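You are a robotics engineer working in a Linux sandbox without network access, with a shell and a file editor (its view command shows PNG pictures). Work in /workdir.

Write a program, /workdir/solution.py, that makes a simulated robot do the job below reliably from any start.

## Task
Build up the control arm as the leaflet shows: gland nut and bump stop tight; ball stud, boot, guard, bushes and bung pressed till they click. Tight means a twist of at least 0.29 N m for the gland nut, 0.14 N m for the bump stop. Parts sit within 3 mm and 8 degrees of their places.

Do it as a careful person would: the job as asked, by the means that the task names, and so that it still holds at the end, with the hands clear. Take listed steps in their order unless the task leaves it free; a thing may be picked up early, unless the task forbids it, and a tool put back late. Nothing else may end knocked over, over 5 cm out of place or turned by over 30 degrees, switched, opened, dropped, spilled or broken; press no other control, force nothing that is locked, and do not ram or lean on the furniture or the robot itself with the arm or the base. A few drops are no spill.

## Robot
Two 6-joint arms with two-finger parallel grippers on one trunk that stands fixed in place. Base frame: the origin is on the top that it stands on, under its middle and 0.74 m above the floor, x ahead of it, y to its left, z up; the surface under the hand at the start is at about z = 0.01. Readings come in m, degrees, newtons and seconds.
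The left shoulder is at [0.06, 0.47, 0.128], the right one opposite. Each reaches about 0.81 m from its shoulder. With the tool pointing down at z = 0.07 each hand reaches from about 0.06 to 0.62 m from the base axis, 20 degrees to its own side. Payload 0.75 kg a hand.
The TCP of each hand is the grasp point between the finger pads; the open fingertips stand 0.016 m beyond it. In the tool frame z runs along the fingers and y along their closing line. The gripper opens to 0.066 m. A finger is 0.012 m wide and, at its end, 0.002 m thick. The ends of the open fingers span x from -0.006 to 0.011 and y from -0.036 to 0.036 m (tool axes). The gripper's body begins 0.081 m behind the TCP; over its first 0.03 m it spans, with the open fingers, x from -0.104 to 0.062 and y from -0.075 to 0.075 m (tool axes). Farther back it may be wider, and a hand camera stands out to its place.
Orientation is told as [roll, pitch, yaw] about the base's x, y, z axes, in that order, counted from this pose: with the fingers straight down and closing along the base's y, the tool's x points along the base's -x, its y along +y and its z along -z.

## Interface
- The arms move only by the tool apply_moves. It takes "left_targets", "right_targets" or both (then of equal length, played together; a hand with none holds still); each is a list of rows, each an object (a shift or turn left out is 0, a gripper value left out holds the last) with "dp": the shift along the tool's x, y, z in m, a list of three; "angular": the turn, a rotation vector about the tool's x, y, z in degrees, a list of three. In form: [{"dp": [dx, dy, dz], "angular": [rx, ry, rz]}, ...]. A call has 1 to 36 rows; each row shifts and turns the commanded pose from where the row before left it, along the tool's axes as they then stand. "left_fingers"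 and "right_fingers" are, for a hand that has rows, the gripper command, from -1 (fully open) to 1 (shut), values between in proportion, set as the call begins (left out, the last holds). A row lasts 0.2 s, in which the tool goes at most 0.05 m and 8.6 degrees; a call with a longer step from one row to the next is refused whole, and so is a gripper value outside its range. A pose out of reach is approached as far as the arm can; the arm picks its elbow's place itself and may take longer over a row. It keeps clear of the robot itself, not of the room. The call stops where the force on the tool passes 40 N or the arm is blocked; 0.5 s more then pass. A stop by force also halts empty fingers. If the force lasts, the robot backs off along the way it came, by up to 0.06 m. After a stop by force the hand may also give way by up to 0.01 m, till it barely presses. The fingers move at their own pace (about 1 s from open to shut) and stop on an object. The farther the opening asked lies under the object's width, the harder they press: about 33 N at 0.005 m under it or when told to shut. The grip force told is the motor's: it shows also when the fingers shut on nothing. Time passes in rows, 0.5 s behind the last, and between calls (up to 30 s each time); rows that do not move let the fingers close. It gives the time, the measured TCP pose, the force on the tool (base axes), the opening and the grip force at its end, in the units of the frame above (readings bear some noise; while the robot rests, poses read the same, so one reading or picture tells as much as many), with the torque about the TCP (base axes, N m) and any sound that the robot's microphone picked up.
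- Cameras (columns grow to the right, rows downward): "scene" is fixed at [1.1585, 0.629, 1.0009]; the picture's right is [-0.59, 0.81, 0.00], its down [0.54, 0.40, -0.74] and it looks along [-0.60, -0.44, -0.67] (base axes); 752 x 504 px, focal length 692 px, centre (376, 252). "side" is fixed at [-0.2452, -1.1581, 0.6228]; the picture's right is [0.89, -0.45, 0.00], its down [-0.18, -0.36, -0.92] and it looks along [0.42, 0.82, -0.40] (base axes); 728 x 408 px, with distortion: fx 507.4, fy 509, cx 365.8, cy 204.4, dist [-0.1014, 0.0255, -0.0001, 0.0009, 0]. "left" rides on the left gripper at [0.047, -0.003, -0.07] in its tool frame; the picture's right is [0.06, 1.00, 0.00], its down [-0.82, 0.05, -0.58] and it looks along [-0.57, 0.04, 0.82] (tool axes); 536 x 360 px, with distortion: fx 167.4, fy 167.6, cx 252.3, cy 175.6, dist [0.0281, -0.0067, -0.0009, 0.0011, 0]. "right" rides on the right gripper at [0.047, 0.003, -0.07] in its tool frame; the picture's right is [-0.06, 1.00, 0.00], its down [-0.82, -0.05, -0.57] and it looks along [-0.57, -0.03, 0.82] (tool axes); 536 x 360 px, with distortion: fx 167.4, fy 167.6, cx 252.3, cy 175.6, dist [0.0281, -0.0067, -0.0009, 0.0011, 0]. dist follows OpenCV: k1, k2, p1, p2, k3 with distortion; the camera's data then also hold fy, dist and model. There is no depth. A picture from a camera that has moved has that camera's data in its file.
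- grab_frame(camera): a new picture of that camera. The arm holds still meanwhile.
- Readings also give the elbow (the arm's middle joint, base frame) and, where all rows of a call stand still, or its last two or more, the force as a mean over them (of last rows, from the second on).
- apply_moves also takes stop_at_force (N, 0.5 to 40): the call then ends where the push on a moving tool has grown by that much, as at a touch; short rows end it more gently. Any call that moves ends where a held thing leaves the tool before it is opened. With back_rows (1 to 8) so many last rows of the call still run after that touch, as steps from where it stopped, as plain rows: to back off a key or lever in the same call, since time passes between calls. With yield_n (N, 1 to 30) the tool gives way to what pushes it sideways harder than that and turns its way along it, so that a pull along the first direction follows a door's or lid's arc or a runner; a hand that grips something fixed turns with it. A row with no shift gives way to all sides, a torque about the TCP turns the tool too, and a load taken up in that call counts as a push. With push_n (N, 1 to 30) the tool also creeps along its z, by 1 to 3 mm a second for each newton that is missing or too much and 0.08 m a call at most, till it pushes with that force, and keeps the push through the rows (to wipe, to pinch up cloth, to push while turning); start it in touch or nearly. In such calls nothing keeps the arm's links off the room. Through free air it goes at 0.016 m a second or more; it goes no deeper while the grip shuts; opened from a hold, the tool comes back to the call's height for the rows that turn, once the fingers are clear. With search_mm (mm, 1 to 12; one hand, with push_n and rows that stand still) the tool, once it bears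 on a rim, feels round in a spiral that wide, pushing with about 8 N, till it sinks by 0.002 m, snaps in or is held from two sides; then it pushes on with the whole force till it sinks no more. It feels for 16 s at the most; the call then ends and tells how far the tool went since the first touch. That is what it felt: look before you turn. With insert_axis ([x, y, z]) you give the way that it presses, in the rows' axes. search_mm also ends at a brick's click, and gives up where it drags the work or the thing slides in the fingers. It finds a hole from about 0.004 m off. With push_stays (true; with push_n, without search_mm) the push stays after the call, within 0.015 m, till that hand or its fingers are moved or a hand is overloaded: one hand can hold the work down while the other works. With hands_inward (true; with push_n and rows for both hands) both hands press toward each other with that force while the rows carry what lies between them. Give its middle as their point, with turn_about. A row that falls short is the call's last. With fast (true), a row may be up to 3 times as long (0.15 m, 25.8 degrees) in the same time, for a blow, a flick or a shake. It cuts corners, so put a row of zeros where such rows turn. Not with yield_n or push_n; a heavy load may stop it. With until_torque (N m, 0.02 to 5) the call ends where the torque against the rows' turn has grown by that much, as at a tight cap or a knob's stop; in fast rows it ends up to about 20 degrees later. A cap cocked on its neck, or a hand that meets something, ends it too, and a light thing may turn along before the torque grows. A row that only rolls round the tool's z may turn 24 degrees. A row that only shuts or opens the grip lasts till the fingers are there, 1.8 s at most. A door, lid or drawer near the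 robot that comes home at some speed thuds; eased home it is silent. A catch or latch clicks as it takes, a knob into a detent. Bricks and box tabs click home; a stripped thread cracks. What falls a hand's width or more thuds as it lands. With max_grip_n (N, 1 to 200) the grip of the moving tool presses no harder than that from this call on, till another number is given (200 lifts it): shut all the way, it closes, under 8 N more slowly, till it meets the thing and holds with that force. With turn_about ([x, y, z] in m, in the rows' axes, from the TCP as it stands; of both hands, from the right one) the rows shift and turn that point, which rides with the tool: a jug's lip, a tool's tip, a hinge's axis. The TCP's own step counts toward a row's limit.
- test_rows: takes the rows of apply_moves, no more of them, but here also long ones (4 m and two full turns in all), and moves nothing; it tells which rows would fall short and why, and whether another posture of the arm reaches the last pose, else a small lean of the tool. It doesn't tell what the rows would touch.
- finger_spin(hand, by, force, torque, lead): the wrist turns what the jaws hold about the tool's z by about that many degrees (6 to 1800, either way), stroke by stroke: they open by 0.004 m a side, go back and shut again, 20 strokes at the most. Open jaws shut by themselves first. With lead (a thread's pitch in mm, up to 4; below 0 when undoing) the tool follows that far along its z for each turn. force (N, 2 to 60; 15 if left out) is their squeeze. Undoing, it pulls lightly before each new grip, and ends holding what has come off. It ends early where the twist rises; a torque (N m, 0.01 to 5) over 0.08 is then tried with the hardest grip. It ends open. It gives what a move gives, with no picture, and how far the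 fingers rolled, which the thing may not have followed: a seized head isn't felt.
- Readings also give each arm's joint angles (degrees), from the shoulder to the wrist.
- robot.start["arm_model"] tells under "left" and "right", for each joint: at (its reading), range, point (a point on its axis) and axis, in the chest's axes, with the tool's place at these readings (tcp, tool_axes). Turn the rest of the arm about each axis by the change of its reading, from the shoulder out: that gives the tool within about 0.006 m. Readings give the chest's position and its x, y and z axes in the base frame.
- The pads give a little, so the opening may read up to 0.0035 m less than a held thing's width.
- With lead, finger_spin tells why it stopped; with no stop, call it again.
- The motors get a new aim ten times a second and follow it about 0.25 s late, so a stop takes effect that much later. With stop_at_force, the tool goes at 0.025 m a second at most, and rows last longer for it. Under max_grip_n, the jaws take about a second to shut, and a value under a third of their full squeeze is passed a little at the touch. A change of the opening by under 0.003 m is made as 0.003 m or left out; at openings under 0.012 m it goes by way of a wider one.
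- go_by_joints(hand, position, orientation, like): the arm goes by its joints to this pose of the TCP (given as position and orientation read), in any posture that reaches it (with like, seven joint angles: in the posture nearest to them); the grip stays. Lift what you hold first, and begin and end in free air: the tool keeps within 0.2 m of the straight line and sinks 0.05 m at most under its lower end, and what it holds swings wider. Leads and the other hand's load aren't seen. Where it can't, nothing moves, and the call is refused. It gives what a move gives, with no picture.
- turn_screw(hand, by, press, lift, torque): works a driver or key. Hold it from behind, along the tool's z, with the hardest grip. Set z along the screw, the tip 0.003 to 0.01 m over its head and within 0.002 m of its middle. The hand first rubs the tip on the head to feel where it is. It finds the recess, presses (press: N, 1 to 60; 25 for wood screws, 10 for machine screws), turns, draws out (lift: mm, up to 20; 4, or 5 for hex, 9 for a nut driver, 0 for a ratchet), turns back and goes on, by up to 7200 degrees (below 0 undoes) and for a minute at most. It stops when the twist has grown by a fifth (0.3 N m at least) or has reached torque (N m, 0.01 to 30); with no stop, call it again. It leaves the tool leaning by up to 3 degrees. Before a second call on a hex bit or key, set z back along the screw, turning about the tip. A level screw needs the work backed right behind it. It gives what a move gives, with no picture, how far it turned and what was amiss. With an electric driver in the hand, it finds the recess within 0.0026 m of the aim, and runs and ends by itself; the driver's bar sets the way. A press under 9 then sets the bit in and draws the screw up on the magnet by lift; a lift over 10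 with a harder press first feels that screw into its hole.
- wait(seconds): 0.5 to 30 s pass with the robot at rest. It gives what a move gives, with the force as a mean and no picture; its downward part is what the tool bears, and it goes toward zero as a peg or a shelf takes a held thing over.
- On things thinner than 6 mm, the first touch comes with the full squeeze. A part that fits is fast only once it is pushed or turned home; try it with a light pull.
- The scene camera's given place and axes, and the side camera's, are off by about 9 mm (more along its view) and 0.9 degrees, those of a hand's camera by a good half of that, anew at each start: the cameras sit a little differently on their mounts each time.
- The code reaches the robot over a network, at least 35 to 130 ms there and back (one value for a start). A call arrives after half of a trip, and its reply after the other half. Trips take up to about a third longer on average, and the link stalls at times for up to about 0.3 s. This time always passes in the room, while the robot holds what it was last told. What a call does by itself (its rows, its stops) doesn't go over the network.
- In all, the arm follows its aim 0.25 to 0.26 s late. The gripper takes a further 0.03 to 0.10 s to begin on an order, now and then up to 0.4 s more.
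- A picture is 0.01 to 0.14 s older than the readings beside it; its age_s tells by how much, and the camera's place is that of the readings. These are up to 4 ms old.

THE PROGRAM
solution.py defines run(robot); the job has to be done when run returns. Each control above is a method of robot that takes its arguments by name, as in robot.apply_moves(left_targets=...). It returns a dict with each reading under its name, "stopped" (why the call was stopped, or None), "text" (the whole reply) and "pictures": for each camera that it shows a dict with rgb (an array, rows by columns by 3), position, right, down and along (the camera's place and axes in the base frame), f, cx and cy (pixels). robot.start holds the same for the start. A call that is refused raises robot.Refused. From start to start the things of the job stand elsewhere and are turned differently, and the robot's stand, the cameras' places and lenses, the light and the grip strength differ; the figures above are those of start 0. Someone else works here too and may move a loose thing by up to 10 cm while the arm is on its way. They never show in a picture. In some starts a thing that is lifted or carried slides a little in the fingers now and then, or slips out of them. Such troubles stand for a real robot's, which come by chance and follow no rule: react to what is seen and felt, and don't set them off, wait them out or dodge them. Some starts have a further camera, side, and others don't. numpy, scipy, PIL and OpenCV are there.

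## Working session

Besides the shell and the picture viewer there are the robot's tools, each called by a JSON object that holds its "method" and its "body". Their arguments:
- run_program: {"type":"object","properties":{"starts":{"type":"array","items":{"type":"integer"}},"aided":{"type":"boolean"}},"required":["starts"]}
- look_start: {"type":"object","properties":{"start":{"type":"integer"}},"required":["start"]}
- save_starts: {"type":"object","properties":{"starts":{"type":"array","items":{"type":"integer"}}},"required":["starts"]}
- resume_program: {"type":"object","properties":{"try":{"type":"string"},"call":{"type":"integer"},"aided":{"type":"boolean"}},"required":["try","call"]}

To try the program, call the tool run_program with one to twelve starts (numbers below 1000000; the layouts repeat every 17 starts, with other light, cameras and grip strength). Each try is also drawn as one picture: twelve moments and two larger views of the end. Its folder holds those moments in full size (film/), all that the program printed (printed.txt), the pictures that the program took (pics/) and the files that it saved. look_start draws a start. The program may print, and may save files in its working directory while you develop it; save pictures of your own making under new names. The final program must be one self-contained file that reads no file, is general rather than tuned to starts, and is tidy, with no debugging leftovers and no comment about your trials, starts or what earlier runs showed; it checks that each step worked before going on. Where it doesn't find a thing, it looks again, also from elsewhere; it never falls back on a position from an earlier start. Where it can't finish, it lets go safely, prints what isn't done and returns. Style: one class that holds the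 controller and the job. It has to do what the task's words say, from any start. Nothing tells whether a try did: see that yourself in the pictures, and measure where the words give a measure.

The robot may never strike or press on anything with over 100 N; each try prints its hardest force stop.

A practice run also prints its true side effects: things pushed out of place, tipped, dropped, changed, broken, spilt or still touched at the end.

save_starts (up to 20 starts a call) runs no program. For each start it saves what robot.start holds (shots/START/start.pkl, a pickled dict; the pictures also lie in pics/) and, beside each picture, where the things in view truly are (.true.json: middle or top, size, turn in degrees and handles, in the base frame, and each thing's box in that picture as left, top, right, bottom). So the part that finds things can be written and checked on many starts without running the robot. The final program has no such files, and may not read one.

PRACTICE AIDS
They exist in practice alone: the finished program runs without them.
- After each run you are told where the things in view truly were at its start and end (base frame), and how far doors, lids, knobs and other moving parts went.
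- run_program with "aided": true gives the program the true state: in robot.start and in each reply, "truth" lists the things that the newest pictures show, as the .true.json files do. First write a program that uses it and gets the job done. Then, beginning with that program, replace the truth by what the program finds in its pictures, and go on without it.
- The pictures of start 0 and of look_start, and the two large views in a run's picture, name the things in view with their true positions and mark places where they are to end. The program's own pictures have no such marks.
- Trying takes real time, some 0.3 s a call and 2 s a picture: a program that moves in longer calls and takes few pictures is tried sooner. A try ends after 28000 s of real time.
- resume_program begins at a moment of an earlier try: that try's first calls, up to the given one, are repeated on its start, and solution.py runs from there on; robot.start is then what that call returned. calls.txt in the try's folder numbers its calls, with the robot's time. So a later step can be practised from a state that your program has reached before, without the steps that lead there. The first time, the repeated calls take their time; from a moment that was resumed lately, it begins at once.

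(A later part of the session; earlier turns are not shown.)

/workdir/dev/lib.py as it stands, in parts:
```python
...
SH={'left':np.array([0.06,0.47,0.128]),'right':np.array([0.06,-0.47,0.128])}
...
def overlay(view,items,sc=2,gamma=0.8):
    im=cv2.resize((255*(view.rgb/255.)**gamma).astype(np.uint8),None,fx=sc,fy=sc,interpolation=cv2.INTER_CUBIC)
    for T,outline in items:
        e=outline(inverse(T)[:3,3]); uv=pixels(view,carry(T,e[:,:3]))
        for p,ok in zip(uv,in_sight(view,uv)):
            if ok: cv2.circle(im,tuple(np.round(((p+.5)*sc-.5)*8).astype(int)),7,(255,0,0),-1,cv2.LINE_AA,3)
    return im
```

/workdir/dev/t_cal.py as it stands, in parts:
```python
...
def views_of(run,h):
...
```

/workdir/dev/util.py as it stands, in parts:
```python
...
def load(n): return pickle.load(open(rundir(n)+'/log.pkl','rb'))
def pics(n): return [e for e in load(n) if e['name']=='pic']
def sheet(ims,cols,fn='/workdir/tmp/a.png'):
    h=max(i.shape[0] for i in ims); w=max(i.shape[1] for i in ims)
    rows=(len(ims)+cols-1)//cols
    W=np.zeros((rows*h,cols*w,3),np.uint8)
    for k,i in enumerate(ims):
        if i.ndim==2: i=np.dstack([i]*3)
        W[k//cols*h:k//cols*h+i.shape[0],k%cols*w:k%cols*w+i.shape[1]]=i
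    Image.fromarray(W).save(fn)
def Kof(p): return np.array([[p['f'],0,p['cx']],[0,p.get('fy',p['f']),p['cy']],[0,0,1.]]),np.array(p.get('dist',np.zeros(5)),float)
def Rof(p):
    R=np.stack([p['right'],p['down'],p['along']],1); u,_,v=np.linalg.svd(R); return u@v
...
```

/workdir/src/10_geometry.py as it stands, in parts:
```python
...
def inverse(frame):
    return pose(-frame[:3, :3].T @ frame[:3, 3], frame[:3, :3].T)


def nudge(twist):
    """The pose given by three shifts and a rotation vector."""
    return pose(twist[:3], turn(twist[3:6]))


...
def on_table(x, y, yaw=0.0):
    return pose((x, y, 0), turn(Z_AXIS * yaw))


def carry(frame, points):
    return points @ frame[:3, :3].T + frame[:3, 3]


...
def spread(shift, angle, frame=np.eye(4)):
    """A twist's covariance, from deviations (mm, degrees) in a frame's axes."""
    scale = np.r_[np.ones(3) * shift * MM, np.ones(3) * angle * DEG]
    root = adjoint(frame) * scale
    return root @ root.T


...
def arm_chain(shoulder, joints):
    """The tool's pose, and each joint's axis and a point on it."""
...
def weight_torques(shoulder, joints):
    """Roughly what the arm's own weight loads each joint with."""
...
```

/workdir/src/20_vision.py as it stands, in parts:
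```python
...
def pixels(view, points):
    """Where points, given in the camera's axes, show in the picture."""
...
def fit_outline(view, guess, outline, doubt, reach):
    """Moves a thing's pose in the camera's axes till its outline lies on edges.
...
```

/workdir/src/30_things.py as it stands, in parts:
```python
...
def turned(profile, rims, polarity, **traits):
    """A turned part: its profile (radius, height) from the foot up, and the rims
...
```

```bash
cd /workdir && cat dev/base.py dev/util.py dev/lib.py dev/t_cal.py dev/t_kin.py dev/e3.py
```

```text
import numpy as np, pickle, time
from scipy.spatial.transform import Rotation as Rot
R0=np.diag([-1.,1,-1])
def rot(o): return Rot.from_euler('xyz',o,degrees=True).as_matrix()@R0
def ori(R): return Rot.from_matrix(R@R0.T).as_euler('xyz',degrees=True)
class Dev:
    def __init__(s,robot):
        s.robot=robot; s.last=robot.start; s.log=[]
        s.cmd={h:s.pose(h) for h in('left','right')}
        s.out=open('out.txt','w')
    def pr(s,*a): print(*a,file=s.out,flush=True)
    def pose(s,h): return np.array(s.last[h+'_position']),rot(s.last[h+'_orientation'])
    def call(s,name,**k):
        r=getattr(s.robot,name)(**k)
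        if 'clock' in r: s.last=r
        s.log.append(dict(name=name,args=k,reply={a:b for a,b in r.items() if a!='pictures'},npics=list(r.get('pictures') or {})))
        return r
    def move(s,h,p,R=None,step=0.04,hold=0,**k):
        p0,Ra=s.cmd[h]; p=np.array(p,float)
        if R is None: R=Ra
        rv=Rot.from_matrix(Ra.T@R).as_rotvec()
        n=int(max(1,np.ceil(np.linalg.norm(p-p0)/step),np.ceil(np.degrees(np.linalg.norm(rv))/8)))
        rows=[]
        for i in range(n):
            Ri=Ra@Rot.from_rotvec(rv*i/n).as_matrix()
            rows.append(dict(dp=(Ri.T@(p-p0)/n).tolist(),angular=np.degrees(rv/n).tolist()))
        rows+=[dict(dp=[0,0,0])]*hold
        if 'fingers' in k: k[h+'_fingers']=k.pop('fingers')
        for i in range(0,len(rows),36):
            r=s.call('apply_moves',**{h+'_targets':rows[i:i+36]},**k)
            if r['stopped']: s.pr('STOP',r['stopped']); break
        s.cmd[h]=(p,R); s.log[-1]['cmd']=(h,p,R)
        return r
    def err(s,h):
        p,R=s.pose(h); pc,Rc=s.cmd[h]
        return np.round((p-pc)*1000,1),np.round(np.degrees(Rot.from_matrix(R@Rc.T).as_rotvec()),1)
    def snap(s,cam,tag=''):
        r=s.robot.grab_frame(camera=cam)
        s.log.append(dict(name='pic',cam=cam,tag=tag,pic=r['pictures'][cam],state={a:b for a,b in s.last.items() if a not in('pictures','text','truth')},truth=r.get('truth')))
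        return r['pictures'][cam]
    def save(s): pickle.dump(s.log,open('log.pkl','wb'))
def run(robot):
    d=Dev(robot)
    try: exp(d)
    finally: d.save()
SH={'left':np.array([0.06,0.47,0.128]),'right':np.array([0.06,-0.47,0.128])}
def stretch(h,p,R): return np.linalg.norm(p-R[:,2]*0.2-SH[h])
def view(target,dist,yaw,elev,off=15):
    """tool pose with the camera at dist from target, looking along yaw, elev degrees down; target off degrees above the picture centre"""
    R=rot([0,0,yaw])@Rot.from_euler('y',-(90-elev-35+off),degrees=True).as_matrix()
    d=np.array([np.cos(np.radians(yaw))*np.cos(np.radians(elev)),np.sin(np.radians(yaw))*np.cos(np.radians(elev)),-np.sin(np.radians(elev))])
    return np.array(target)-d*dist-R@np.array([0.047,0,-0.07]),R
import pickle,glob,numpy as np,cv2
from PIL import Image
def rundir(n): return sorted(glob.glob(f'/workdir/runs/{n:03d}_*'))[0] if isinstance(n,int) else f'/workdir/runs/{n[0]:03d}_start{n[1]}'
def load(n): return pickle.load(open(rundir(n)+'/log.pkl','rb'))
def pics(n): return [e for e in load(n) if e['name']=='pic']
def sheet(ims,cols,fn='/workdir/tmp/a.png'):
    h=max(i.shape[0] for i in ims); w=max(i.shape[1] for i in ims)
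    rows=(len(ims)+cols-1)//cols
    W=np.zeros((rows*h,cols*w,3),np.uint8)
    for k,i in enumerate(ims):
        if i.ndim==2: i=np.dstack([i]*3)
        W[k//cols*h:k//cols*h+i.shape[0],k%cols*w:k%cols*w+i.shape[1]]=i
    Image.fromarray(W).save(fn)
def Kof(p): return np.array([[p['f'],0,p['cx']],[0,p.get('fy',p['f']),p['cy']],[0,0,1.]]),np.array(p.get('dist',np.zeros(5)),float)
def Rof(p):
    R=np.stack([p['right'],p['down'],p['along']],1); u,_,v=np.linalg.svd(R); return u@v
def ray(p,uv):
    K,D=Kof(p); n=cv2.undistortPoints(np.array(uv,float).reshape(-1,1,2),K,D).reshape(-1,2)
    return np.c_[n,np.ones(len(n))]@Rof(p).T
def back(p,uv,z):
    r=ray(p,uv); return p['position']+r*((z-p['position'][2])/r[:,2])[:,None]
def start(s): return pickle.load(open(f'/workdir/shots/{s}/start.pkl','rb'))
np.set_printoptions(precision=4,suppress=True,linewidth=170)
import glob,pickle,time
PP=-0.5
for f in sorted(glob.glob('/workdir/src/[1-8]*.py')): exec(compile(open(f).read(),f,'exec'))
from util import pics,sheet,rundir,load
SH={'left':np.array([0.06,0.47,0.128]),'right':np.array([0.06,-0.47,0.128])}
def toolof(s,h): return pose(s[h+'_position'],Rotation.from_euler('xyz',s[h+'_orientation'],degrees=True).as_matrix()@TOOL_DOWN)
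def overlay(view,items,sc=2,gamma=0.8):
    im=cv2.resize((255*(view.rgb/255.)**gamma).astype(np.uint8),None,fx=sc,fy=sc,interpolation=cv2.INTER_CUBIC)
    for T,outline in items:
        e=outline(inverse(T)[:3,3]); uv=pixels(view,carry(T,e[:,:3]))
        for p,ok in zip(uv,in_sight(view,uv)):
            if ok: cv2.circle(im,tuple(np.round(((p+.5)*sc-.5)*8).astype(int)),7,(255,0,0),-1,cv2.LINE_AA,3)
    return im
from lib import *
import sys
def views_of(run,h):
    V=[]
    for e in pics(run):
        if e['cam']==h:
            v=make_view(e['pic']); v.tool=toolof(e['state'],h); v.opening=e['state'][h+'_gripper_width']; v.tag=e['tag']; v.h=h; v.truth=e['truth']; v.force=e['state'][h+'_ft_force']+e['state'][h+'_ft_torque']; V.append(v)
    Ms=[inverse(v.tool)@v.read for v in V]; M0=Ms[0]@nudge(np.median([twist_of(inverse(Ms[0])@M) for M in Ms],0))
    med=make_view(dict(e['pic'] if e['cam']==h else [x for x in pics(run) if x['cam']==h][0]['pic'],rgb=np.percentile([v.rgb for v in V if v.opening>0.065][:6],70,axis=0)))
    f=fit_outline(med,inverse(M0),partial(finger_outline,0.066),spread([4,4,7],0.35,M0),25)
    M=inverse(f.pose)
    for v in V:
        v.q=arm_joints(SH[h],v.read@inverse(M0)); v.camera=v.read@inverse(M0)@M
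        v.masked=cover(v,[carry(f.pose,b) for p in(FINGER,KNUCKLE) for b in both_fingers(p,v.opening)],4)
        v.masked[:3]=v.masked[-3:]=True; v.masked[:,:3]=v.masked[:,-3:]=True
    return V,M0,M,f
fo=partial(solids_outline,FIXTURE)
def first(v):
    places=grid(np.arange(0.2,0.5,0.012),np.arange(-0.25,0.25,0.012),np.arange(-24,25,4)*DEG)
    e=fo(v.camera[:3,3]-[0.34,0,0]); e=e[e[:,6]>0.6][::3]
    m,s=rate_places(v,e,places,4)
    best=None
    for p in best_places(places,m/(s+0.15),[0.03,0.03,6*DEG],6):
        G=inverse(v.camera)@on_table(*p)
        f=fit_outline(v,G,fo,spread(10,4,inverse(G))+spread([20,20,1],[1,1,4]),14)
        if best is None or f.count*f.support>best.count*best.support: best=f
    v.slopes={}
    return best
if __name__=='__main__':
  out={}
  for run in [(4,0),(4,17)]+[(5,s) for s in [1,2,4,5,6,8,9,10,11,12,14,16]]:
    for h in HANDS:
        t=time.time(); V,M0,M,ff=views_of(run,h)
        k=1 if run[0]==4 else 4
        f=first(V[k]); s=f'{run} {h} fing {ff.support:.2f} first {f.support:.2f}/{f.count:.0f} |'
        F=V[k].camera@f.pose; rec=[]
        for v in V:
            G=inverse(v.camera)@F
            g=fit_outline(v,G,fo,spread(6,1.5,inverse(G)),14)
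            if g.count>60:
                g=fit_outline(v,g.pose,fo,spread(20,5,inverse(G)),4); s+=f' {g.support:.2f}'
                if g.support>0.6: rec.append(dict(q=v.q,T=g.pose,K=g.knowledge,n=g.count,force=v.force,i=V.index(v) if False else [id(x) for x in V].index(id(v))))
        out[run,h]=dict(M0=M0,M=M,KM=ff.knowledge,rec=rec,F=F)
        print(s[:130],round(time.time()-t,1))
  pickle.dump(out,open('/workdir/tmp/cal.pkl','wb'))
  ims=[]
  for v in (V[4],V[11],V[13]):
    im=v.rgb.copy(); im[v.masked,0]+=60; ims.append(np.clip(im,0,255).astype(np.uint8))
  sheet(ims,3)
from lib import *
from scipy.optimize import least_squares
import sys
C=pickle.load(open('/workdir/tmp/cal.pkl','rb'))
runs=list(dict.fromkeys(k[0] for k in C))
def whit(cov): return np.linalg.inv(np.linalg.cholesky(cov))
PR=np.r_[[1.5*DEG]*6,np.array([.15,.15,1.5,1.5,1.5])*DEG]
NP=len(PR)+6
def true_tool(h,r,a): return arm_chain(SH[h],r['q']+a[:6]+np.r_[0,a[6:11]]*r['g'])[0]
allres=[]; sol={}
for run in runs:
    for h in HANDS:
        c=C[run,h]; c['WM']=whit(np.linalg.inv(c['KM']+np.linalg.inv(spread([4,4,7],0.35,c['M0'])))+spread(0.3,0.2))
        c['rec']=[r for r in c['rec'] if r['n']>130]
        for r in c['rec']:
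            r['g']=weight_torques(SH[h],r['q']); A=adjoint(c['M']@r['T']); r['W']=whit(A@np.linalg.inv(r['K']/4+np.eye(6))@A.T+spread(0.5,0.15))
    F0=C[run,'left']['F']; f0=np.array([F0[0,3],F0[1,3],np.arctan2(F0[1,0],F0[0,0])])
    def res(x,raw=False):
        F=on_table(*(f0+x[:3])); out=[]; rw=[]
        for k,h in enumerate(HANDS):
            c=C[run,h]; a=x[4+NP*k:][:NP]; M=inverse(nudge(a[-6:]))@c['M']
            for r in c['rec']:
                T=r['T'].copy(); T[:3,3]*=1+x[3]
                e=twist_of(inverse(true_tool(h,r,a))@F@inverse(T)@inverse(M)); out.append(r['W']@e); rw.append(e); r['e']=e
            out+=[a[:-6]/PR,c['WM']@a[-6:]]
        return np.array(rw) if raw else np.concatenate(out)
    x=np.zeros(4+2*NP)
    for it in range(3):
        r0=res(x); J=np.stack([(res(x+e)-r0)/1e-6 for e in np.eye(len(x))*1e-6],1); w=np.ones(len(r0))
        for _ in range(6):
            d=-np.linalg.solve((J.T*w)@J,J.T@(w*r0)); w=1/(1+((r0+J@d)/4)**2)
        x+=d
    e=res(x,True); allres.append(e); sol[run]=(f0+x[:3],x)
    print(run,(f0+x[:3]).round(3),'s',x[3].round(4),'rms',(np.median(abs(e),0)*1.5*[1e3,1e3,1e3,57,57,57]).round(2))
    for k in(0,1):
        a=x[4+NP*k:][:NP]; print('    ',(a[:6]/DEG).round(1),(a[6:11]/DEG).round(2),(a[-6:]*[1e3,1e3,1e3,57,57,57]).round(1))
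pickle.dump((C,sol),open('/workdir/tmp/kin.pkl','wb'))
def exp(d):
    def go(h,p,o,**k):
        r=d.move(h,p,rot(o),**k)
        if 'out of reach' in r['text'] or r['stopped']:
            d.pr('short',p,[l for l in r['text'].split('\n') if 'reach' in l]); d.cmd[h]=d.pose(h)
    for h,s in(('left',1),('right',-1)):
        go(h,[0.34,s*0.58,0.24],[0,0,-90*s])
    d.snap('scene','scene')
    for h,s in(('left',1),('right',-1)):
        for y in(0.58,0.41,0.24,0.07):
            go(h,[0.34,s*y,0.24],[0,0,-90*s]); d.snap(h,'survey')
        go(h,[0.30,s*0.05,0.20],[0,0,0]); d.snap(h,'survey')
        go(h,[0.40,s*0.12,0.15],[0,0,-45*s]); d.snap(h,'fix')
        go(h,[0.22,s*0.10,0.15],[0,-25,-20*s]); d.snap(h,'fix')
        go(h,[0.22,s*0.0,0.14],[0,-15,20*s]); d.snap(h,'fix')
        go(h,[0.36,s*0.22,0.16],[0,-25,-100*s]); d.snap(h,'fix')
        go(h,[0.45,s*0.38,0.22],[0,-15,0]); d.snap(h,'survey')
        go(h,[0.33,s*0.45,0.16],[0,35,0])
        for f in(-1,-0.4,0.2,0.8):
            go(h,[0.33,s*0.45,0.16],[0,35,0],fingers=f,hold=2); d.snap(h,'finger'); d.pr(f,d.last[h+'_gripper_width'])
        go(h,[0.34,s*0.5,0.24],[0,0,0],fingers=-1)
```

View /workdir/start0/pics/000_scene.png

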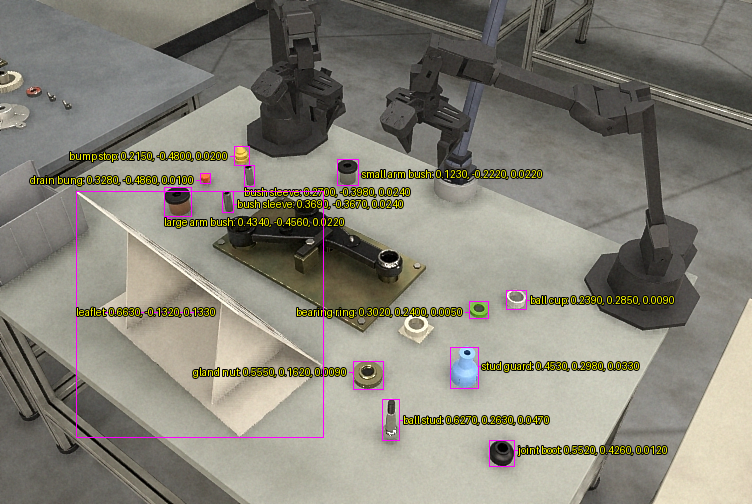

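```bash
cd /workdir && cat start0/pics/000_scene.true.json 2>/dev/null | head -c 3000; ls start0/pics shots/0 shots/0/pics; python3 -c "
import json
for t in json.load(open('shots/0/pics/000_scene.true.json')): print(t)
" | head -30; cat dev/e2.py
```

```text
shots/0:
pics
start.pkl

shots/0/pics:
000_left.json
000_left.png
000_left.true.json
000_right.json
000_right.png
000_right.true.json
000_scene.json
000_scene.png
000_scene.true.json
000_side.json
000_side.png
000_side.true.json

start0/pics:
000_left.json
000_left.png
000_right.json
000_right.png
000_scene.json
000_scene.png
000_side.json
000_side.png
time_s
things
def exp(d):
    def go(h,p,R,via=0.14):
        if stretch(h,p,R)>0.595: d.pr('far',h,p); return False
        p0,Ra=d.cmd[h]
        way=[]
        if via and p0[2]<via: way.append((np.r_[p0[:2],via],Ra))
        if via and p[2]<via: way.append((np.r_[p[:2],via],R))
        for q,Q in way+[(p,R)]:
            q=q.copy()
            while stretch(h,q,Q)>0.597:
                u=SH[h]-q; u[2]=0; q+=u/np.linalg.norm(u)*0.003
            r=d.move(h,q,Q)
            if 'out of reach' in r['text'] or r['stopped']:
                d.pr('short',[l for l in r['text'].split('\n') if 'reach' in l]); d.cmd[h]=d.pose(h)
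        return True
    T=d.robot.start['truth']
    d.move('right',[0.3,-0.5,0.22],rot([0,0,0]))
    d.move('left',[0.3,0.5,0.22],rot([0,0,0]))
    d.snap('scene'); d.snap('side'); d.snap('left','survey'); d.snap('right','survey')
    F={'left':[(0.321,0.052),(0.318,-0.05)],'right':[(0.295,-0.189),(0.419,-0.266),(0.371,-0.207),(0.318,-0.05)]}
    for h in ('left','right'):
        sg=-1 if h=='left' else 1
        for yaw,el,di in [(0,70,0.28),(50,60,0.3),(90,60,0.28),(0,85,0.2)]:
            if go(h,*view([0.33,-0.1-sg*0.1,0.02],di,sg*yaw,el)): d.snap(h,'fix')
        for f in F[h]:
            for yaw,el,di in [(0,75,0.13),(60,65,0.14),(30,35,0.15),(100,50,0.16)]:
                if go(h,*view([f[0],f[1],0.055],di,sg*yaw,el),via=0.11): d.snap(h,'fix')
        for t in T:
            c=np.array(t['centre'])
            if t['name']=='leaflet' or (c[1]>0)!=(h=='left'): continue
            az=np.degrees(np.arctan2(*(c-SH[h])[1::-1]))
            top=c.copy(); top[2]*=2
            if go(h,*view(top,0.12,az,70)): d.snap(h,t['name'])
            if np.linalg.norm((c-SH[h])[:2])<0.3: az+=-50*np.sign(az+1e-6) if h=='right' else 0
            if go(h,*view(c,0.13,az,28)): d.snap(h,t['name'])
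        go(h,np.array([0.3,-sg*0.5,0.22]),rot([0,0,0]))
```

```bash
cd /workdir/dev && python3 -c "
from util import *
import json
for t in json.load(open('../shots/0/pics/000_scene.true.json'))['things']: print(t)
ims=[]
for e in pics((4,0)):
    if e['tag'] in('fix','survey','','scene'): continue
    t=[x for x in e['truth'] if x['name']==e['tag']]
    p=e['pic']; K,D=Kof(p); R=Rof(p)
    cs=[(np.array(x['centre'])-p['position'])@R for x in t]
    c=min(cs,key=lambda c:abs(c[0]))
    uv=(K@(c/c[2]))[:2].astype(int)
    im=np.pad(p['rgb'],((70,70),(70,70),(0,0)))[uv[1]:uv[1]+140,uv[0]+10:uv[0]+130]
    ims.append(cv2.resize(im,None,fx=2,fy=2,interpolation=cv2.INTER_CUBIC))
sheet(ims,6)
"
```

```text
{'name': 'ball cup', 'centre': [0.239, 0.285, 0.009], 'size': [0.036, 0.036, 0.017], 'yaw': 42.0, 'tilt': 0, 'foot_top_z': [0.0, 0.017], 'box': [506, 290, 526, 309]}
{'name': 'bearing ring', 'centre': [0.302, 0.24, 0.005], 'size': [0.036, 0.036, 0.009], 'yaw': -110.0, 'tilt': 0, 'foot_top_z': [0.0, 0.009], 'box': [469, 301, 488, 318]}
{'name': 'bush sleeve', 'centre': [0.369, -0.367, 0.024], 'size': [0.018, 0.018, 0.048], 'yaw': -130.0, 'tilt': 0, 'foot_top_z': [0.0, 0.048], 'box': [222, 191, 233, 212]}
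{'name': 'bush sleeve', 'centre': [0.27, -0.398, 0.024], 'size': [0.018, 0.018, 0.048], 'yaw': 164.0, 'tilt': 0, 'foot_top_z': [0.0, 0.048], 'box': [244, 165, 254, 186]}
{'name': 'ball stud', 'centre': [0.627, 0.263, 0.047], 'size': [0.028, 0.028, 0.093], 'yaw': 116.0, 'tilt': 0, 'foot_top_z': [0.0, 0.093], 'box': [382, 399, 399, 440]}
{'name': 'gland nut', 'centre': [0.555, 0.162, 0.009], 'size': [0.052, 0.052, 0.017], 'yaw': 138.0, 'tilt': 0, 'foot_top_z': [0.0, 0.017], 'box': [353, 361, 383, 389]}
{'name': 'joint boot', 'centre': [0.552, 0.426, 0.012], 'size': [0.039, 0.039, 0.023], 'yaw': -136.0, 'tilt': 0, 'foot_top_z': [0.0, 0.023], 'box': [489, 440, 514, 466]}
{'name': 'stud guard', 'centre': [0.453, 0.298, 0.033], 'size': [0.046, 0.046, 0.066], 'yaw': 168.0, 'tilt': 0, 'foot_top_z': [0.0, 0.066], 'box': [450, 347, 478, 388]}
{'name': 'small arm bush', 'centre': [0.123, -0.222, 0.022], 'size': [0.048, 0.048, 0.044], 'yaw': 38.0, 'tilt': 0, 'foot_top_z': [0.0, 0.045], 'box': [337, 159, 358, 185]}
{'name': 'large arm bush', 'centre': [0.434, -0.456, 0.022], 'size': [0.056, 0.056, 0.044], 'yaw': -137.0, 'tilt': 0, 'foot_top_z': [0.0, 0.045], 'box': [164, 187, 191, 216]}
{'name': 'bump stop', 'centre': [0.215, -0.48, 0.02], 'size': [0.034, 0.034, 0.04], 'yaw': 30.0, 'tilt': 0, 'foot_top_z': [0.0, 0.04], 'box': [234, 146, 249, 165]}
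{'name': 'drain bung', 'centre': [0.328, -0.486, 0.01], 'size': [0.023, 0.023, 0.02], 'yaw': -18.0, 'tilt': 0, 'foot_top_z': [0.0, 0.02], 'box': [200, 173, 210, 183]}
{'name': 'leaflet', 'centre': [0.663, -0.132, 0.133], 'size': [0.42, 0.193, 0.265], 'yaw': -95.0, 'tilt': 0, 'foot_top_z': [0.0, 0.265], 'box': [76, 191, 323, 437]}
```

View /workdir/tmp/a.png

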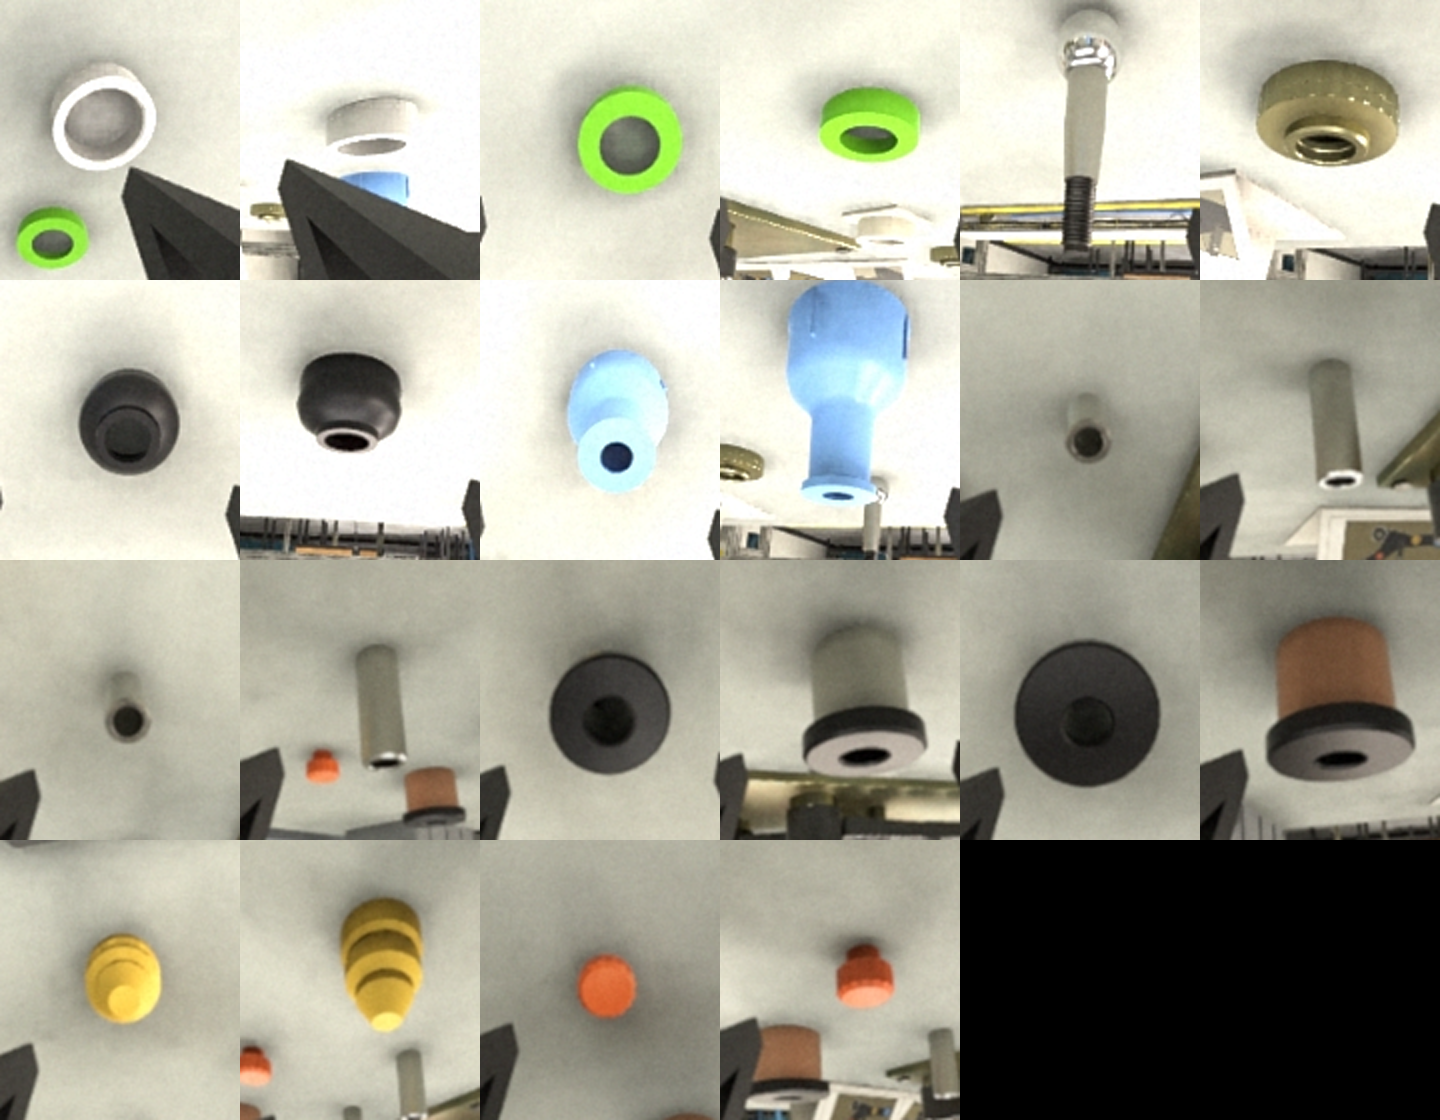

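```bash
cd /workdir && cat > src/35_parts.py <<'EOF'
KINDS = {
    "ball cup": turned([(17.8, 0), (17.8, 17)], [(17.8, 17, -1, 1), (14.2, 17, 1, 1)], 0),
    "ball stud": turned([(4, 0), (9.5, 3), (12.8, 7.5), (14, 13), (12.8, 18.5), (9.5, 23), (8.3, 25), (7.5, 48), (5.5, 70),
                         (4.5, 70.1), (4.5, 93)], [], 1),
    "bearing ring": turned([(17.8, 0), (17.8, 9)], [(10.4, 9, 1, 1)], 0),
    "gland nut": turned([(26, 0), (26, 12.5), (13.5, 12.6), (13.5, 17)], [(10.5, 17, 1, 0.5)], 1),
    "joint boot": turned([(18.5, 0), (18.5, 9), (19.5, 12), (17, 17), (12, 21), (11.5, 23)], [], 1),
    "stud guard": turned([(22.8, 0), (22.5, 28), (10.5, 40), (10.5, 63), (13, 63.1), (13, 66)], [(5, 66, 1, 2)], 0),
    "large arm bush": turned([(23, 0), (23, 36), (28, 36.1), (28, 44.5)], [(9, 44.5, 1, 0.5)], 1),
    "small arm bush": turned([(19, 0), (19, 36), (24, 36.1), (24, 44.5)], [(9, 44.5, 1, 0.5)], 1),
    "bush sleeve": turned([(9, 0), (9, 48)], [(6, 48, 1, 2)], 1),
    "bump stop": turned([(17, 0), (17, 10), (13, 11), (15, 14), (15, 21), (11, 23), (11, 27), (5.5, 40)], [], 0),
    "drain bung": turned([(6.5, 0), (6.5, 10), (11.5, 10.1), (11.5, 20)], [], 0),
}
EOF
cat > dev/data.py <<'EOF'
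from t_cal import *
C,SOL=pickle.load(open('/workdir/tmp/kin.pkl','rb'))
def calibrated(run,h):
    V,M0,M,f=views_of(run,h); k=HANDS.index(h); x=SOL[run][1]; a=x[4+17*k:][:17]
    M=inverse(nudge(a[-6:]))@C[run,h]['M']
    for v in V: v.camera=arm_chain(SH[h],v.q+a[:6]+np.r_[0,a[6:11]]*weight_torques(SH[h],v.q))[0]@M
    return V
def crop(v,im,c,sc,w=60,hh=70):
    uv=pixels(v,carry(inverse(v.camera),np.array(c))).astype(int)
    return np.pad(im,((hh*sc,hh*sc),(w*sc,w*sc),(0,0)))[uv[1]*sc:(uv[1]+2*hh)*sc,uv[0]*sc:(uv[0]+2*w)*sc]
EOF
cat > dev/t_parts.py <<'EOF'
from data import *
ims=[]
for run in [(4,0)]:
  for h in HANDS:
    for v in calibrated(run,h):
        if v.tag not in KINDS: continue
        t=min([x for x in v.truth if x['name']==v.tag],key=lambda x:abs(carry(inverse(v.camera),np.array(x['centre']))[0]))
        o=partial(turned_outline,KINDS[v.tag]); G=inverse(v.camera)@on_table(*t['centre'][:2])
        f=fit_outline(v,G,o,spread([4,4,1],[.3,.3,.01]),6)
        print(v.tag,((v.camera@f.pose)[:3,3]-np.r_[t['centre'][:2],0]).round(4)*1000,round(f.support,2),round(f.count))
        ims.append(crop(v,overlay(v,[(f.pose,o)],3),t['centre'],3,42,60 if len(ims)<8 else 45)[::-1])
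sheet(ims,8)
EOF
cd dev && python3 t_parts.py
```

```text
ball cup [-0.6 -2.3  0. ] 0.14 14
ball cup [-5.7 -1.1 -1. ] 0.24 29
bearing ring [0.8 0.6 0.2] 0.18 14
bearing ring [ 1.3  1.8 -0. ] 0.11 9
ball stud [ 0.6 -4.5  0.3] 0.49 52
gland nut [ 0.7 -3.7 -0.3] 0.29 23
joint boot [ 1.2 -1.7 -0. ] 0.12 9
joint boot [ 0.1 -2.6 -0.3] 0.25 15
stud guard [ 3.5 -2.2  0. ] 0.24 21
stud guard [ 8.5 -5.1 -0.9] 0.4 45
bush sleeve [ 0.9 -4.1 -1. ] 0.81 106
bush sleeve [ 0.  0. -0.] 0.0 0
bush sleeve [ 0.3 -2.4 -0.9] 0.85 111
bush sleeve [ 3.  -5.  -1.1] 0.87 154
small arm bush [ 2.4 -0.2 -1.9] 0.6 38
small arm bush [ 4.1 -0.6 -1. ] 0.8 75
large arm bush [ 0.8 -5.1 -1.7] 0.9 51
large arm bush [ 3.1 -6.  -0.3] 0.98 86
bump stop [ 0.2 -2.1  1. ] 0.66 62
bump stop [ 0.4 -1.1  0.9] 0.61 51
drain bung [-0.4 -3.8 -1.3] 0.67 35
drain bung [ 1.3 -2.3 -1. ] 0.85 66
```

View /workdir/tmp/a.png

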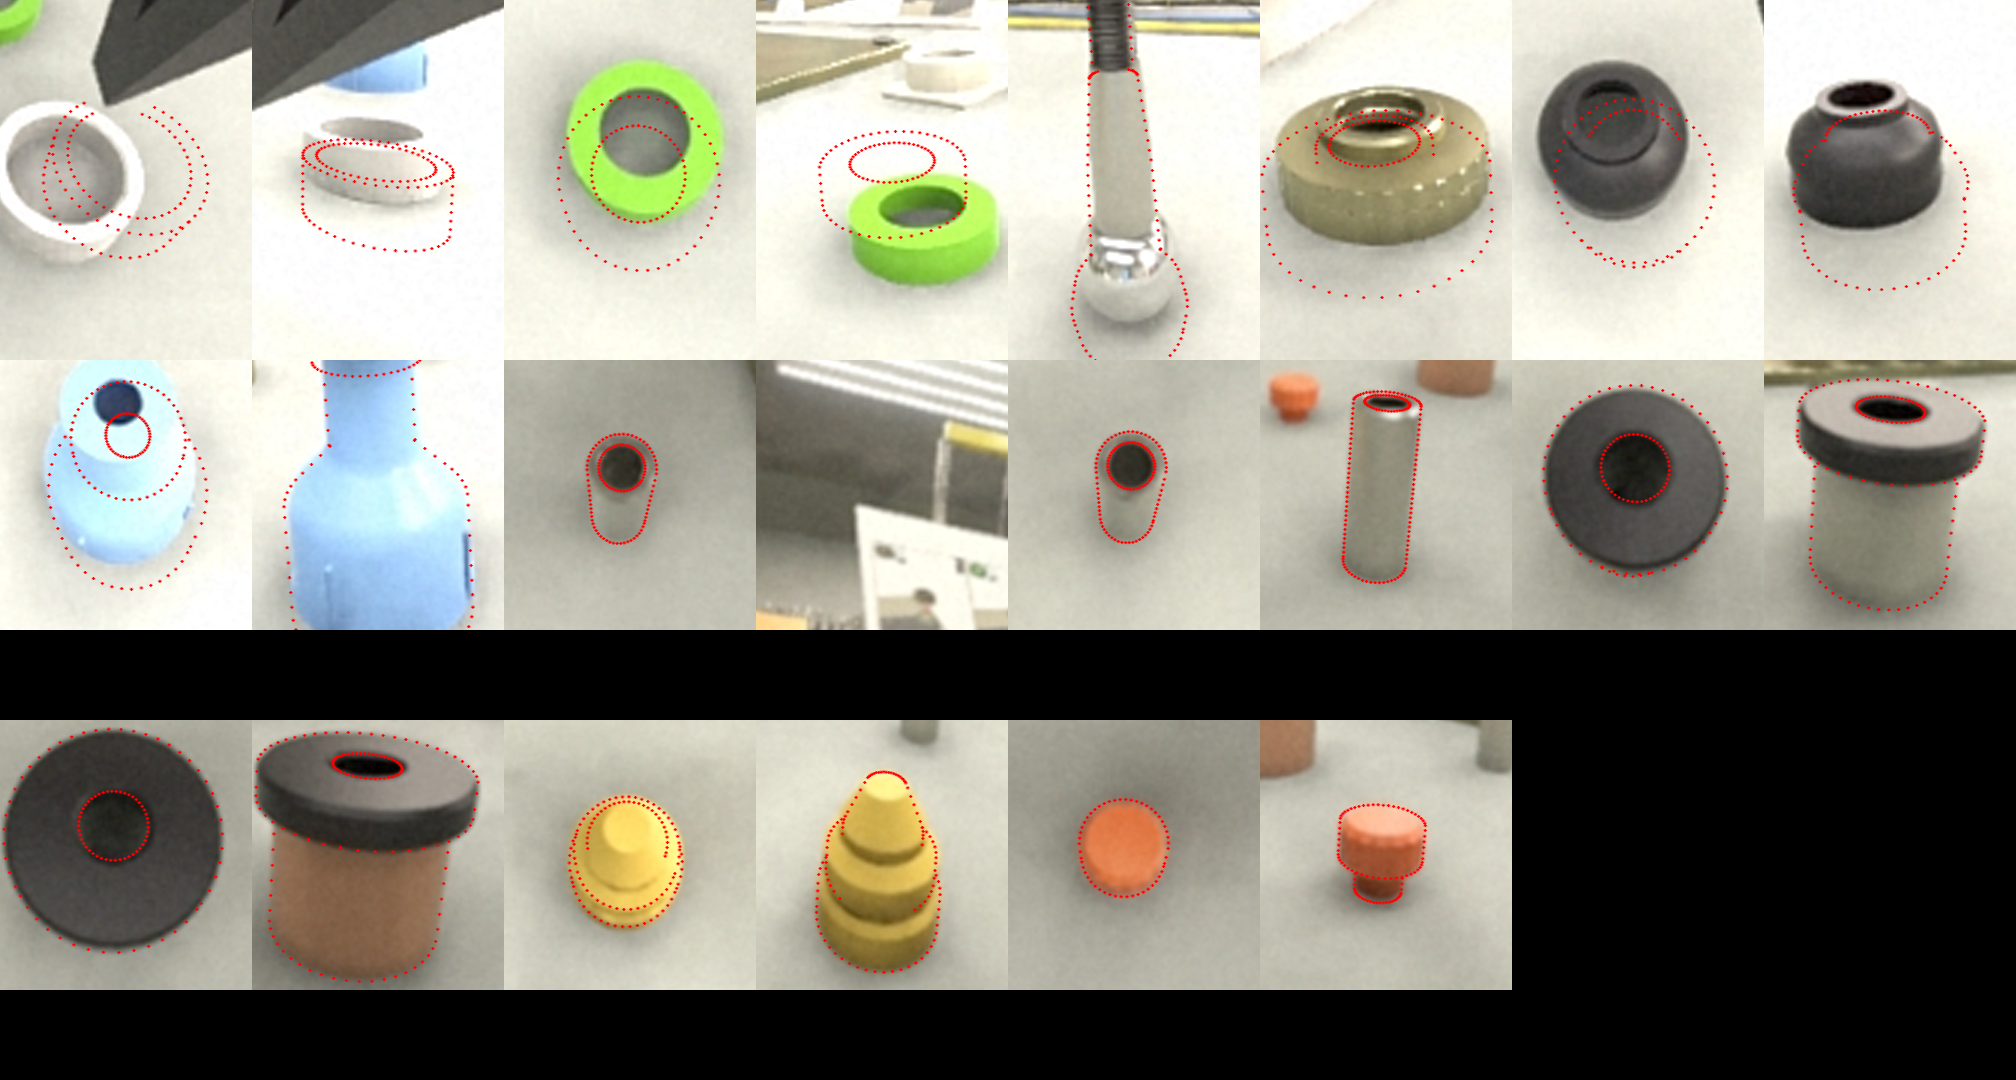

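```bash
cd /workdir/dev && python3 t_kin.py | head -12; python3 -c "
from data import *
for h in HANDS: print(h,[(r['i'],round(r['n']),(r['e'][:3]*1000).round(1)) for r in C[(4,0),h]['rec']])
for run in [(4,0),(4,17)]:
 for h in HANDS:
  for v in calibrated(run,h):
    if v.tag not in KINDS or v.tag=='bush sleeve': continue
    t=[x for x in v.truth if x['name']==v.tag][0]
    o=partial(turned_outline,KINDS[v.tag]); G=inverse(v.camera)@on_table(*t['centre'][:2])
    f=fit_outline(v,G,o,spread([14,14,14],[.3,.3,.01]),22)
    print(run,v.tag,((v.camera@f.pose)[:3,3]-np.r_[t['centre'][:2],0]).round(4)*1000,round(f.support,2),round(f.count),(v.q/DEG).round())
"
```

```text
(4, 0) [ 0.377 -0.109 -0.013] s -0.0046 rms [0.3  0.47 0.58 0.24 0.17 0.12]
     [-0.3  0.3 -0.6 -1.6 -2.2  0.7] [-0.02  0.03 -0.18 -1.65 -0.  ] [-0.2 -0.6 -0.1 -0.3 -0.1 -0.2]
     [-1.1  0.2 -0.5  1.2  0.5  1.6] [-0.02  0.02  0.02  0.05 -0.03] [-0.5  0.3  0.1 -0.2 -0.1 -0. ]
(4, 17) [ 0.377 -0.109 -0.014] s -0.0049 rms [0.53 0.41 0.86 0.22 0.2  0.11]
     [-0.2  0.  -0.4 -1.5 -2.2  0.8] [ 0.    0.   -0.43 -1.32 -0.01] [ 0.1 -0.1 -0.2 -0.4  0.1 -0.1]
     [-1.2  0.1 -0.5  1.2  0.4  1.3] [-0.01  0.07  0.06 -0.    0.01] [-0.1 -0.3 -0.1  0.1  0.2 -0. ]
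(5, 1) [ 0.374 -0.008 -0.003] s -0.0068 rms [0.8  0.54 0.66 0.22 0.3  0.2 ]
     [ 1.9 -0.5  0.7 -5.7 -0.9  2.5] [-0.01 -0.    0.06 -0.93  0.01] [ 0.  -0.2  0.1 -0.1 -0.1 -0.1]
     [-0.2 -0.1  0.3  0.1 -0.6 -3.9] [0.01 0.03 0.35 0.4  0.02] [-0.3  0.1  0.2 -0.5 -0.1 -0.1]
(5, 2) [0.323 0.044 0.002] s -0.0033 rms [0.31 0.23 0.72 0.08 0.18 0.04]
     [ 1.  -0.3  0.  -2.8  0.2 -2. ] [-0.    0.01 -0.14 -0.64  0.  ] [-0.1 -0.3 -0.2  0.1 -0.1  0.1]
     [ 0.1 -0.3  0.3 -0.  -0.9 -1.3] [-0.01  0.02  0.22 -0.42 -0.  ] [-0.1  0.1 -0.  -0.1 -0.   0. ]
left [(1, 368, array([-0.1,  0.6, -0. ])), (2, 452, array([ 0.1,  0.9, -1. ])), (3, 516, array([ 0. , -0.2,  1.3])), (4, 270, array([ 0. ,  0.3, -0.1])), (5, 352, array([-0.1,  0.2, -0.8])), (6, 296, array([-0. ,  0.1,  0.5])), (7, 401, array([-0.4,  0.1,  1.3])), (8, 350, array([ 0.8,  0.5, -0.1])), (9, 312, array([-0.1,  0.2, -0.5])), (10, 254, array([ 0.1, -0.4,  1.3]))]
right [(0, 213, array([-0.2, -0.2, -2.4])), (1, 402, array([ 0.1, -0.3,  0.3])), (2, 383, array([-0.4, -1. ,  0.3])), (3, 452, array([-0. , -1.2, -0.5])), (4, 380, array([-0.2,  0.1, -0.8])), (5, 262, array([-0.2, -0.3,  0.3])), (6, 305, array([-0. , -0.6, -0.1])), (7, 278, array([0.4, 0.1, 0.1])), (8, 322, array([ 0.2, -0.9, -0.9])), (9, 180, array([ 0.1, -0.2,  0.2])), (10, 244, array([-0.3, -0.2,  0.6])), (11, 253, array([0.7, 0.9, 0.1])), (12, 357, array([ 0.4,  0.6, -0.3])), (13, 223, array([ 0.5, -0. , -0.2])), (14, 281, array([-0.1, -0.2,  0.2])), (15, 258, array([-1. , -0.3,  0.3])), (16, 321, array([0.3, 0.1, 0.5])), (17, 309, array([ 0.1, -0.4, -0.6])), (18, 243, array([-0.3, -0. , -0.7])), (19, 271, array([-0.3,  0.3,  0.1])), (20, 228, array([ 0.4, -0.9, -0.4])), (23, 147, array([0.3, 0.5, 1.4])), (26, 244, array([ 2.8, -0.9,  0.1])), (30, 192, array([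 3.3,  2.1, -0.2]))]
(4, 0) ball cup [-12.1 -12.6   0.4] 0.9 98 [-46.  -8. 133.  -0.  55.   0.]
(4, 0) ball cup [15.5 -7.5  0.8] 0.62 76 [-46. -36. 169.  -2.   4.   2.]
(4, 0) bearing ring [ 8.9 -3.8  1.4] 0.99 78 [-43.   6. 118.  -0.  56.   0.]
(4, 0) bearing ring [  5.4   7.3 -12.2] 0.94 78 [ -43.  -15.  156. -177.    4.  178.]
(4, 0) ball stud [ 6.  -6.2  2.7] 0.66 72 [-20.  23.  95.  -1.  20.   1.]
(4, 0) gland nut [10.3 -7.2  2.3] 0.79 63 [-32.  24. 103.  -3.  12.   3.]
(4, 0) joint boot [11.1 -7.2  2. ] 0.83 62 [-5. 32. 73. -1. 75.  1.]
(4, 0) joint boot [13.1 -6.9  3. ] 0.93 57 [ -5.  11. 123.  -7.   4.   6.]
(4, 0) stud guard [ 8.  -6.1  5.7] 0.81 71 [-23.  18.  89.  -0.  73.   0.]
(4, 0) stud guard [10.6 -5.6  3.2] 0.71 79 [-24.  -3. 136.  -3.   5.   2.]
(4, 0) small arm bush [ 2.5  0.6 -5.3] 0.83 54 [ 76. -12. 130.  -1.  61.  -0.]
(4, 0) small arm bush [ 4.6 -0.4 -1.4] 0.79 74 [116. -14. 151. -53.  58. 126.]
(4, 0) large arm bush [ 1.2 -5.1 -2.9] 0.91 52 [  2.  10. 104.   1.  66.  -1.]
(4, 0) large arm bush [ 3.2 -6.  -0.4] 0.98 86 [  3. -10. 147.  14.   1. -13.]
(4, 0) bump stop [-0.9 -2.1  4.4] 0.7 67 [ -5. -32. 147.   1.  64.  -2.]
(4, 0) bump stop [-1.1 -2.8  3.6] 0.72 61 [ -72.  -33.  156.   37.   83. -132.]
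(4, 0) drain bung [ 1.6 -4.  -7.6] 1.0 52 [ -3.  -6. 130.  -0.  56.   0.]
(4, 0) drain bung [ 2.5 -1.1 -1.9] 0.88 69 [ -42.   -9.  150.   56.   54. -129.]
(4, 17) ball cup [ 8.6 -2.7  0.8] 0.97 100 [-46.  -8. 133.  -0.  55.  -0.]
(4, 17) ball cup [ 7.2 -4.7  1.2] 0.74 88 [-46. -35. 169.  -4.   4.   3.]
(4, 17) bearing ring [ 8.4 -3.5  1.7] 0.94 73 [-43.   5. 118.  -0.  57.   0.]
(4, 17) bearing ring [  3.6   7.3 -12.8] 0.94 77 [ -43.  -14.  156. -180.    4.  180.]
(4, 17) ball stud [ 4.2 -6.4  3.5] 0.65 67 [-20.  23.  95.  -1.  20.   0.]
(4, 17) gland nut [ 9.1 -7.   1.5] 0.76 60 [-32.  24. 103.  -0.  12.  -0.]
(4, 17) joint boot [ 9.6 -8.   2.1] 0.83 58 [-5. 32. 74. -1. 74. -0.]
(4, 17) joint boot [10.4 -7.1  2.6] 0.95 59 [ -5.  10. 124. -12.   3.  12.]
(4, 17) stud guard [ 7.5 -6.3  6.2] 0.71 61 [-23.  18.  88.  -0.  74.   0.]
(4, 17) stud guard [ 8.8 -5.8  2.8] 0.71 77 [-24.  -3. 136.  -4.   4.   3.]
(4, 17) small arm bush [ 3.1  0.6 -3.7] 0.82 48 [ 75. -11. 130.  -0.  61.  -0.]
(4, 17) small arm bush [ 5.2 -0.1 -1.6] 0.83 76 [116. -13. 150. -53.  58. 125.]
(4, 17) large arm bush [ 0.  -5.3 -2. ] 0.91 51 [  2.  10. 104.   1.  66.  -0.]
(4, 17) large arm bush [ 2.2 -6.  -0.5] 0.99 86 [  2. -11. 147.   4.   2.  -3.]
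(4, 17) bump stop [-1.5 -1.5  3.9] 0.72 68 [ -4. -32. 147.   0.  64.  -0.]
(4, 17) bump stop [-1.6 -2.3  3.1] 0.74 61 [ -71.  -33.  157.   37.   82. -132.]
(4, 17) drain bung [ 0.6 -2.7 -6.5] 1.0 52 [ -4.  -6. 131.   0.  56.  -0.]
(4, 17) drain bung [ 1.3 -0.3 -1.7] 0.87 68 [ -42.   -8.  149.   56.   54. -129.]
```

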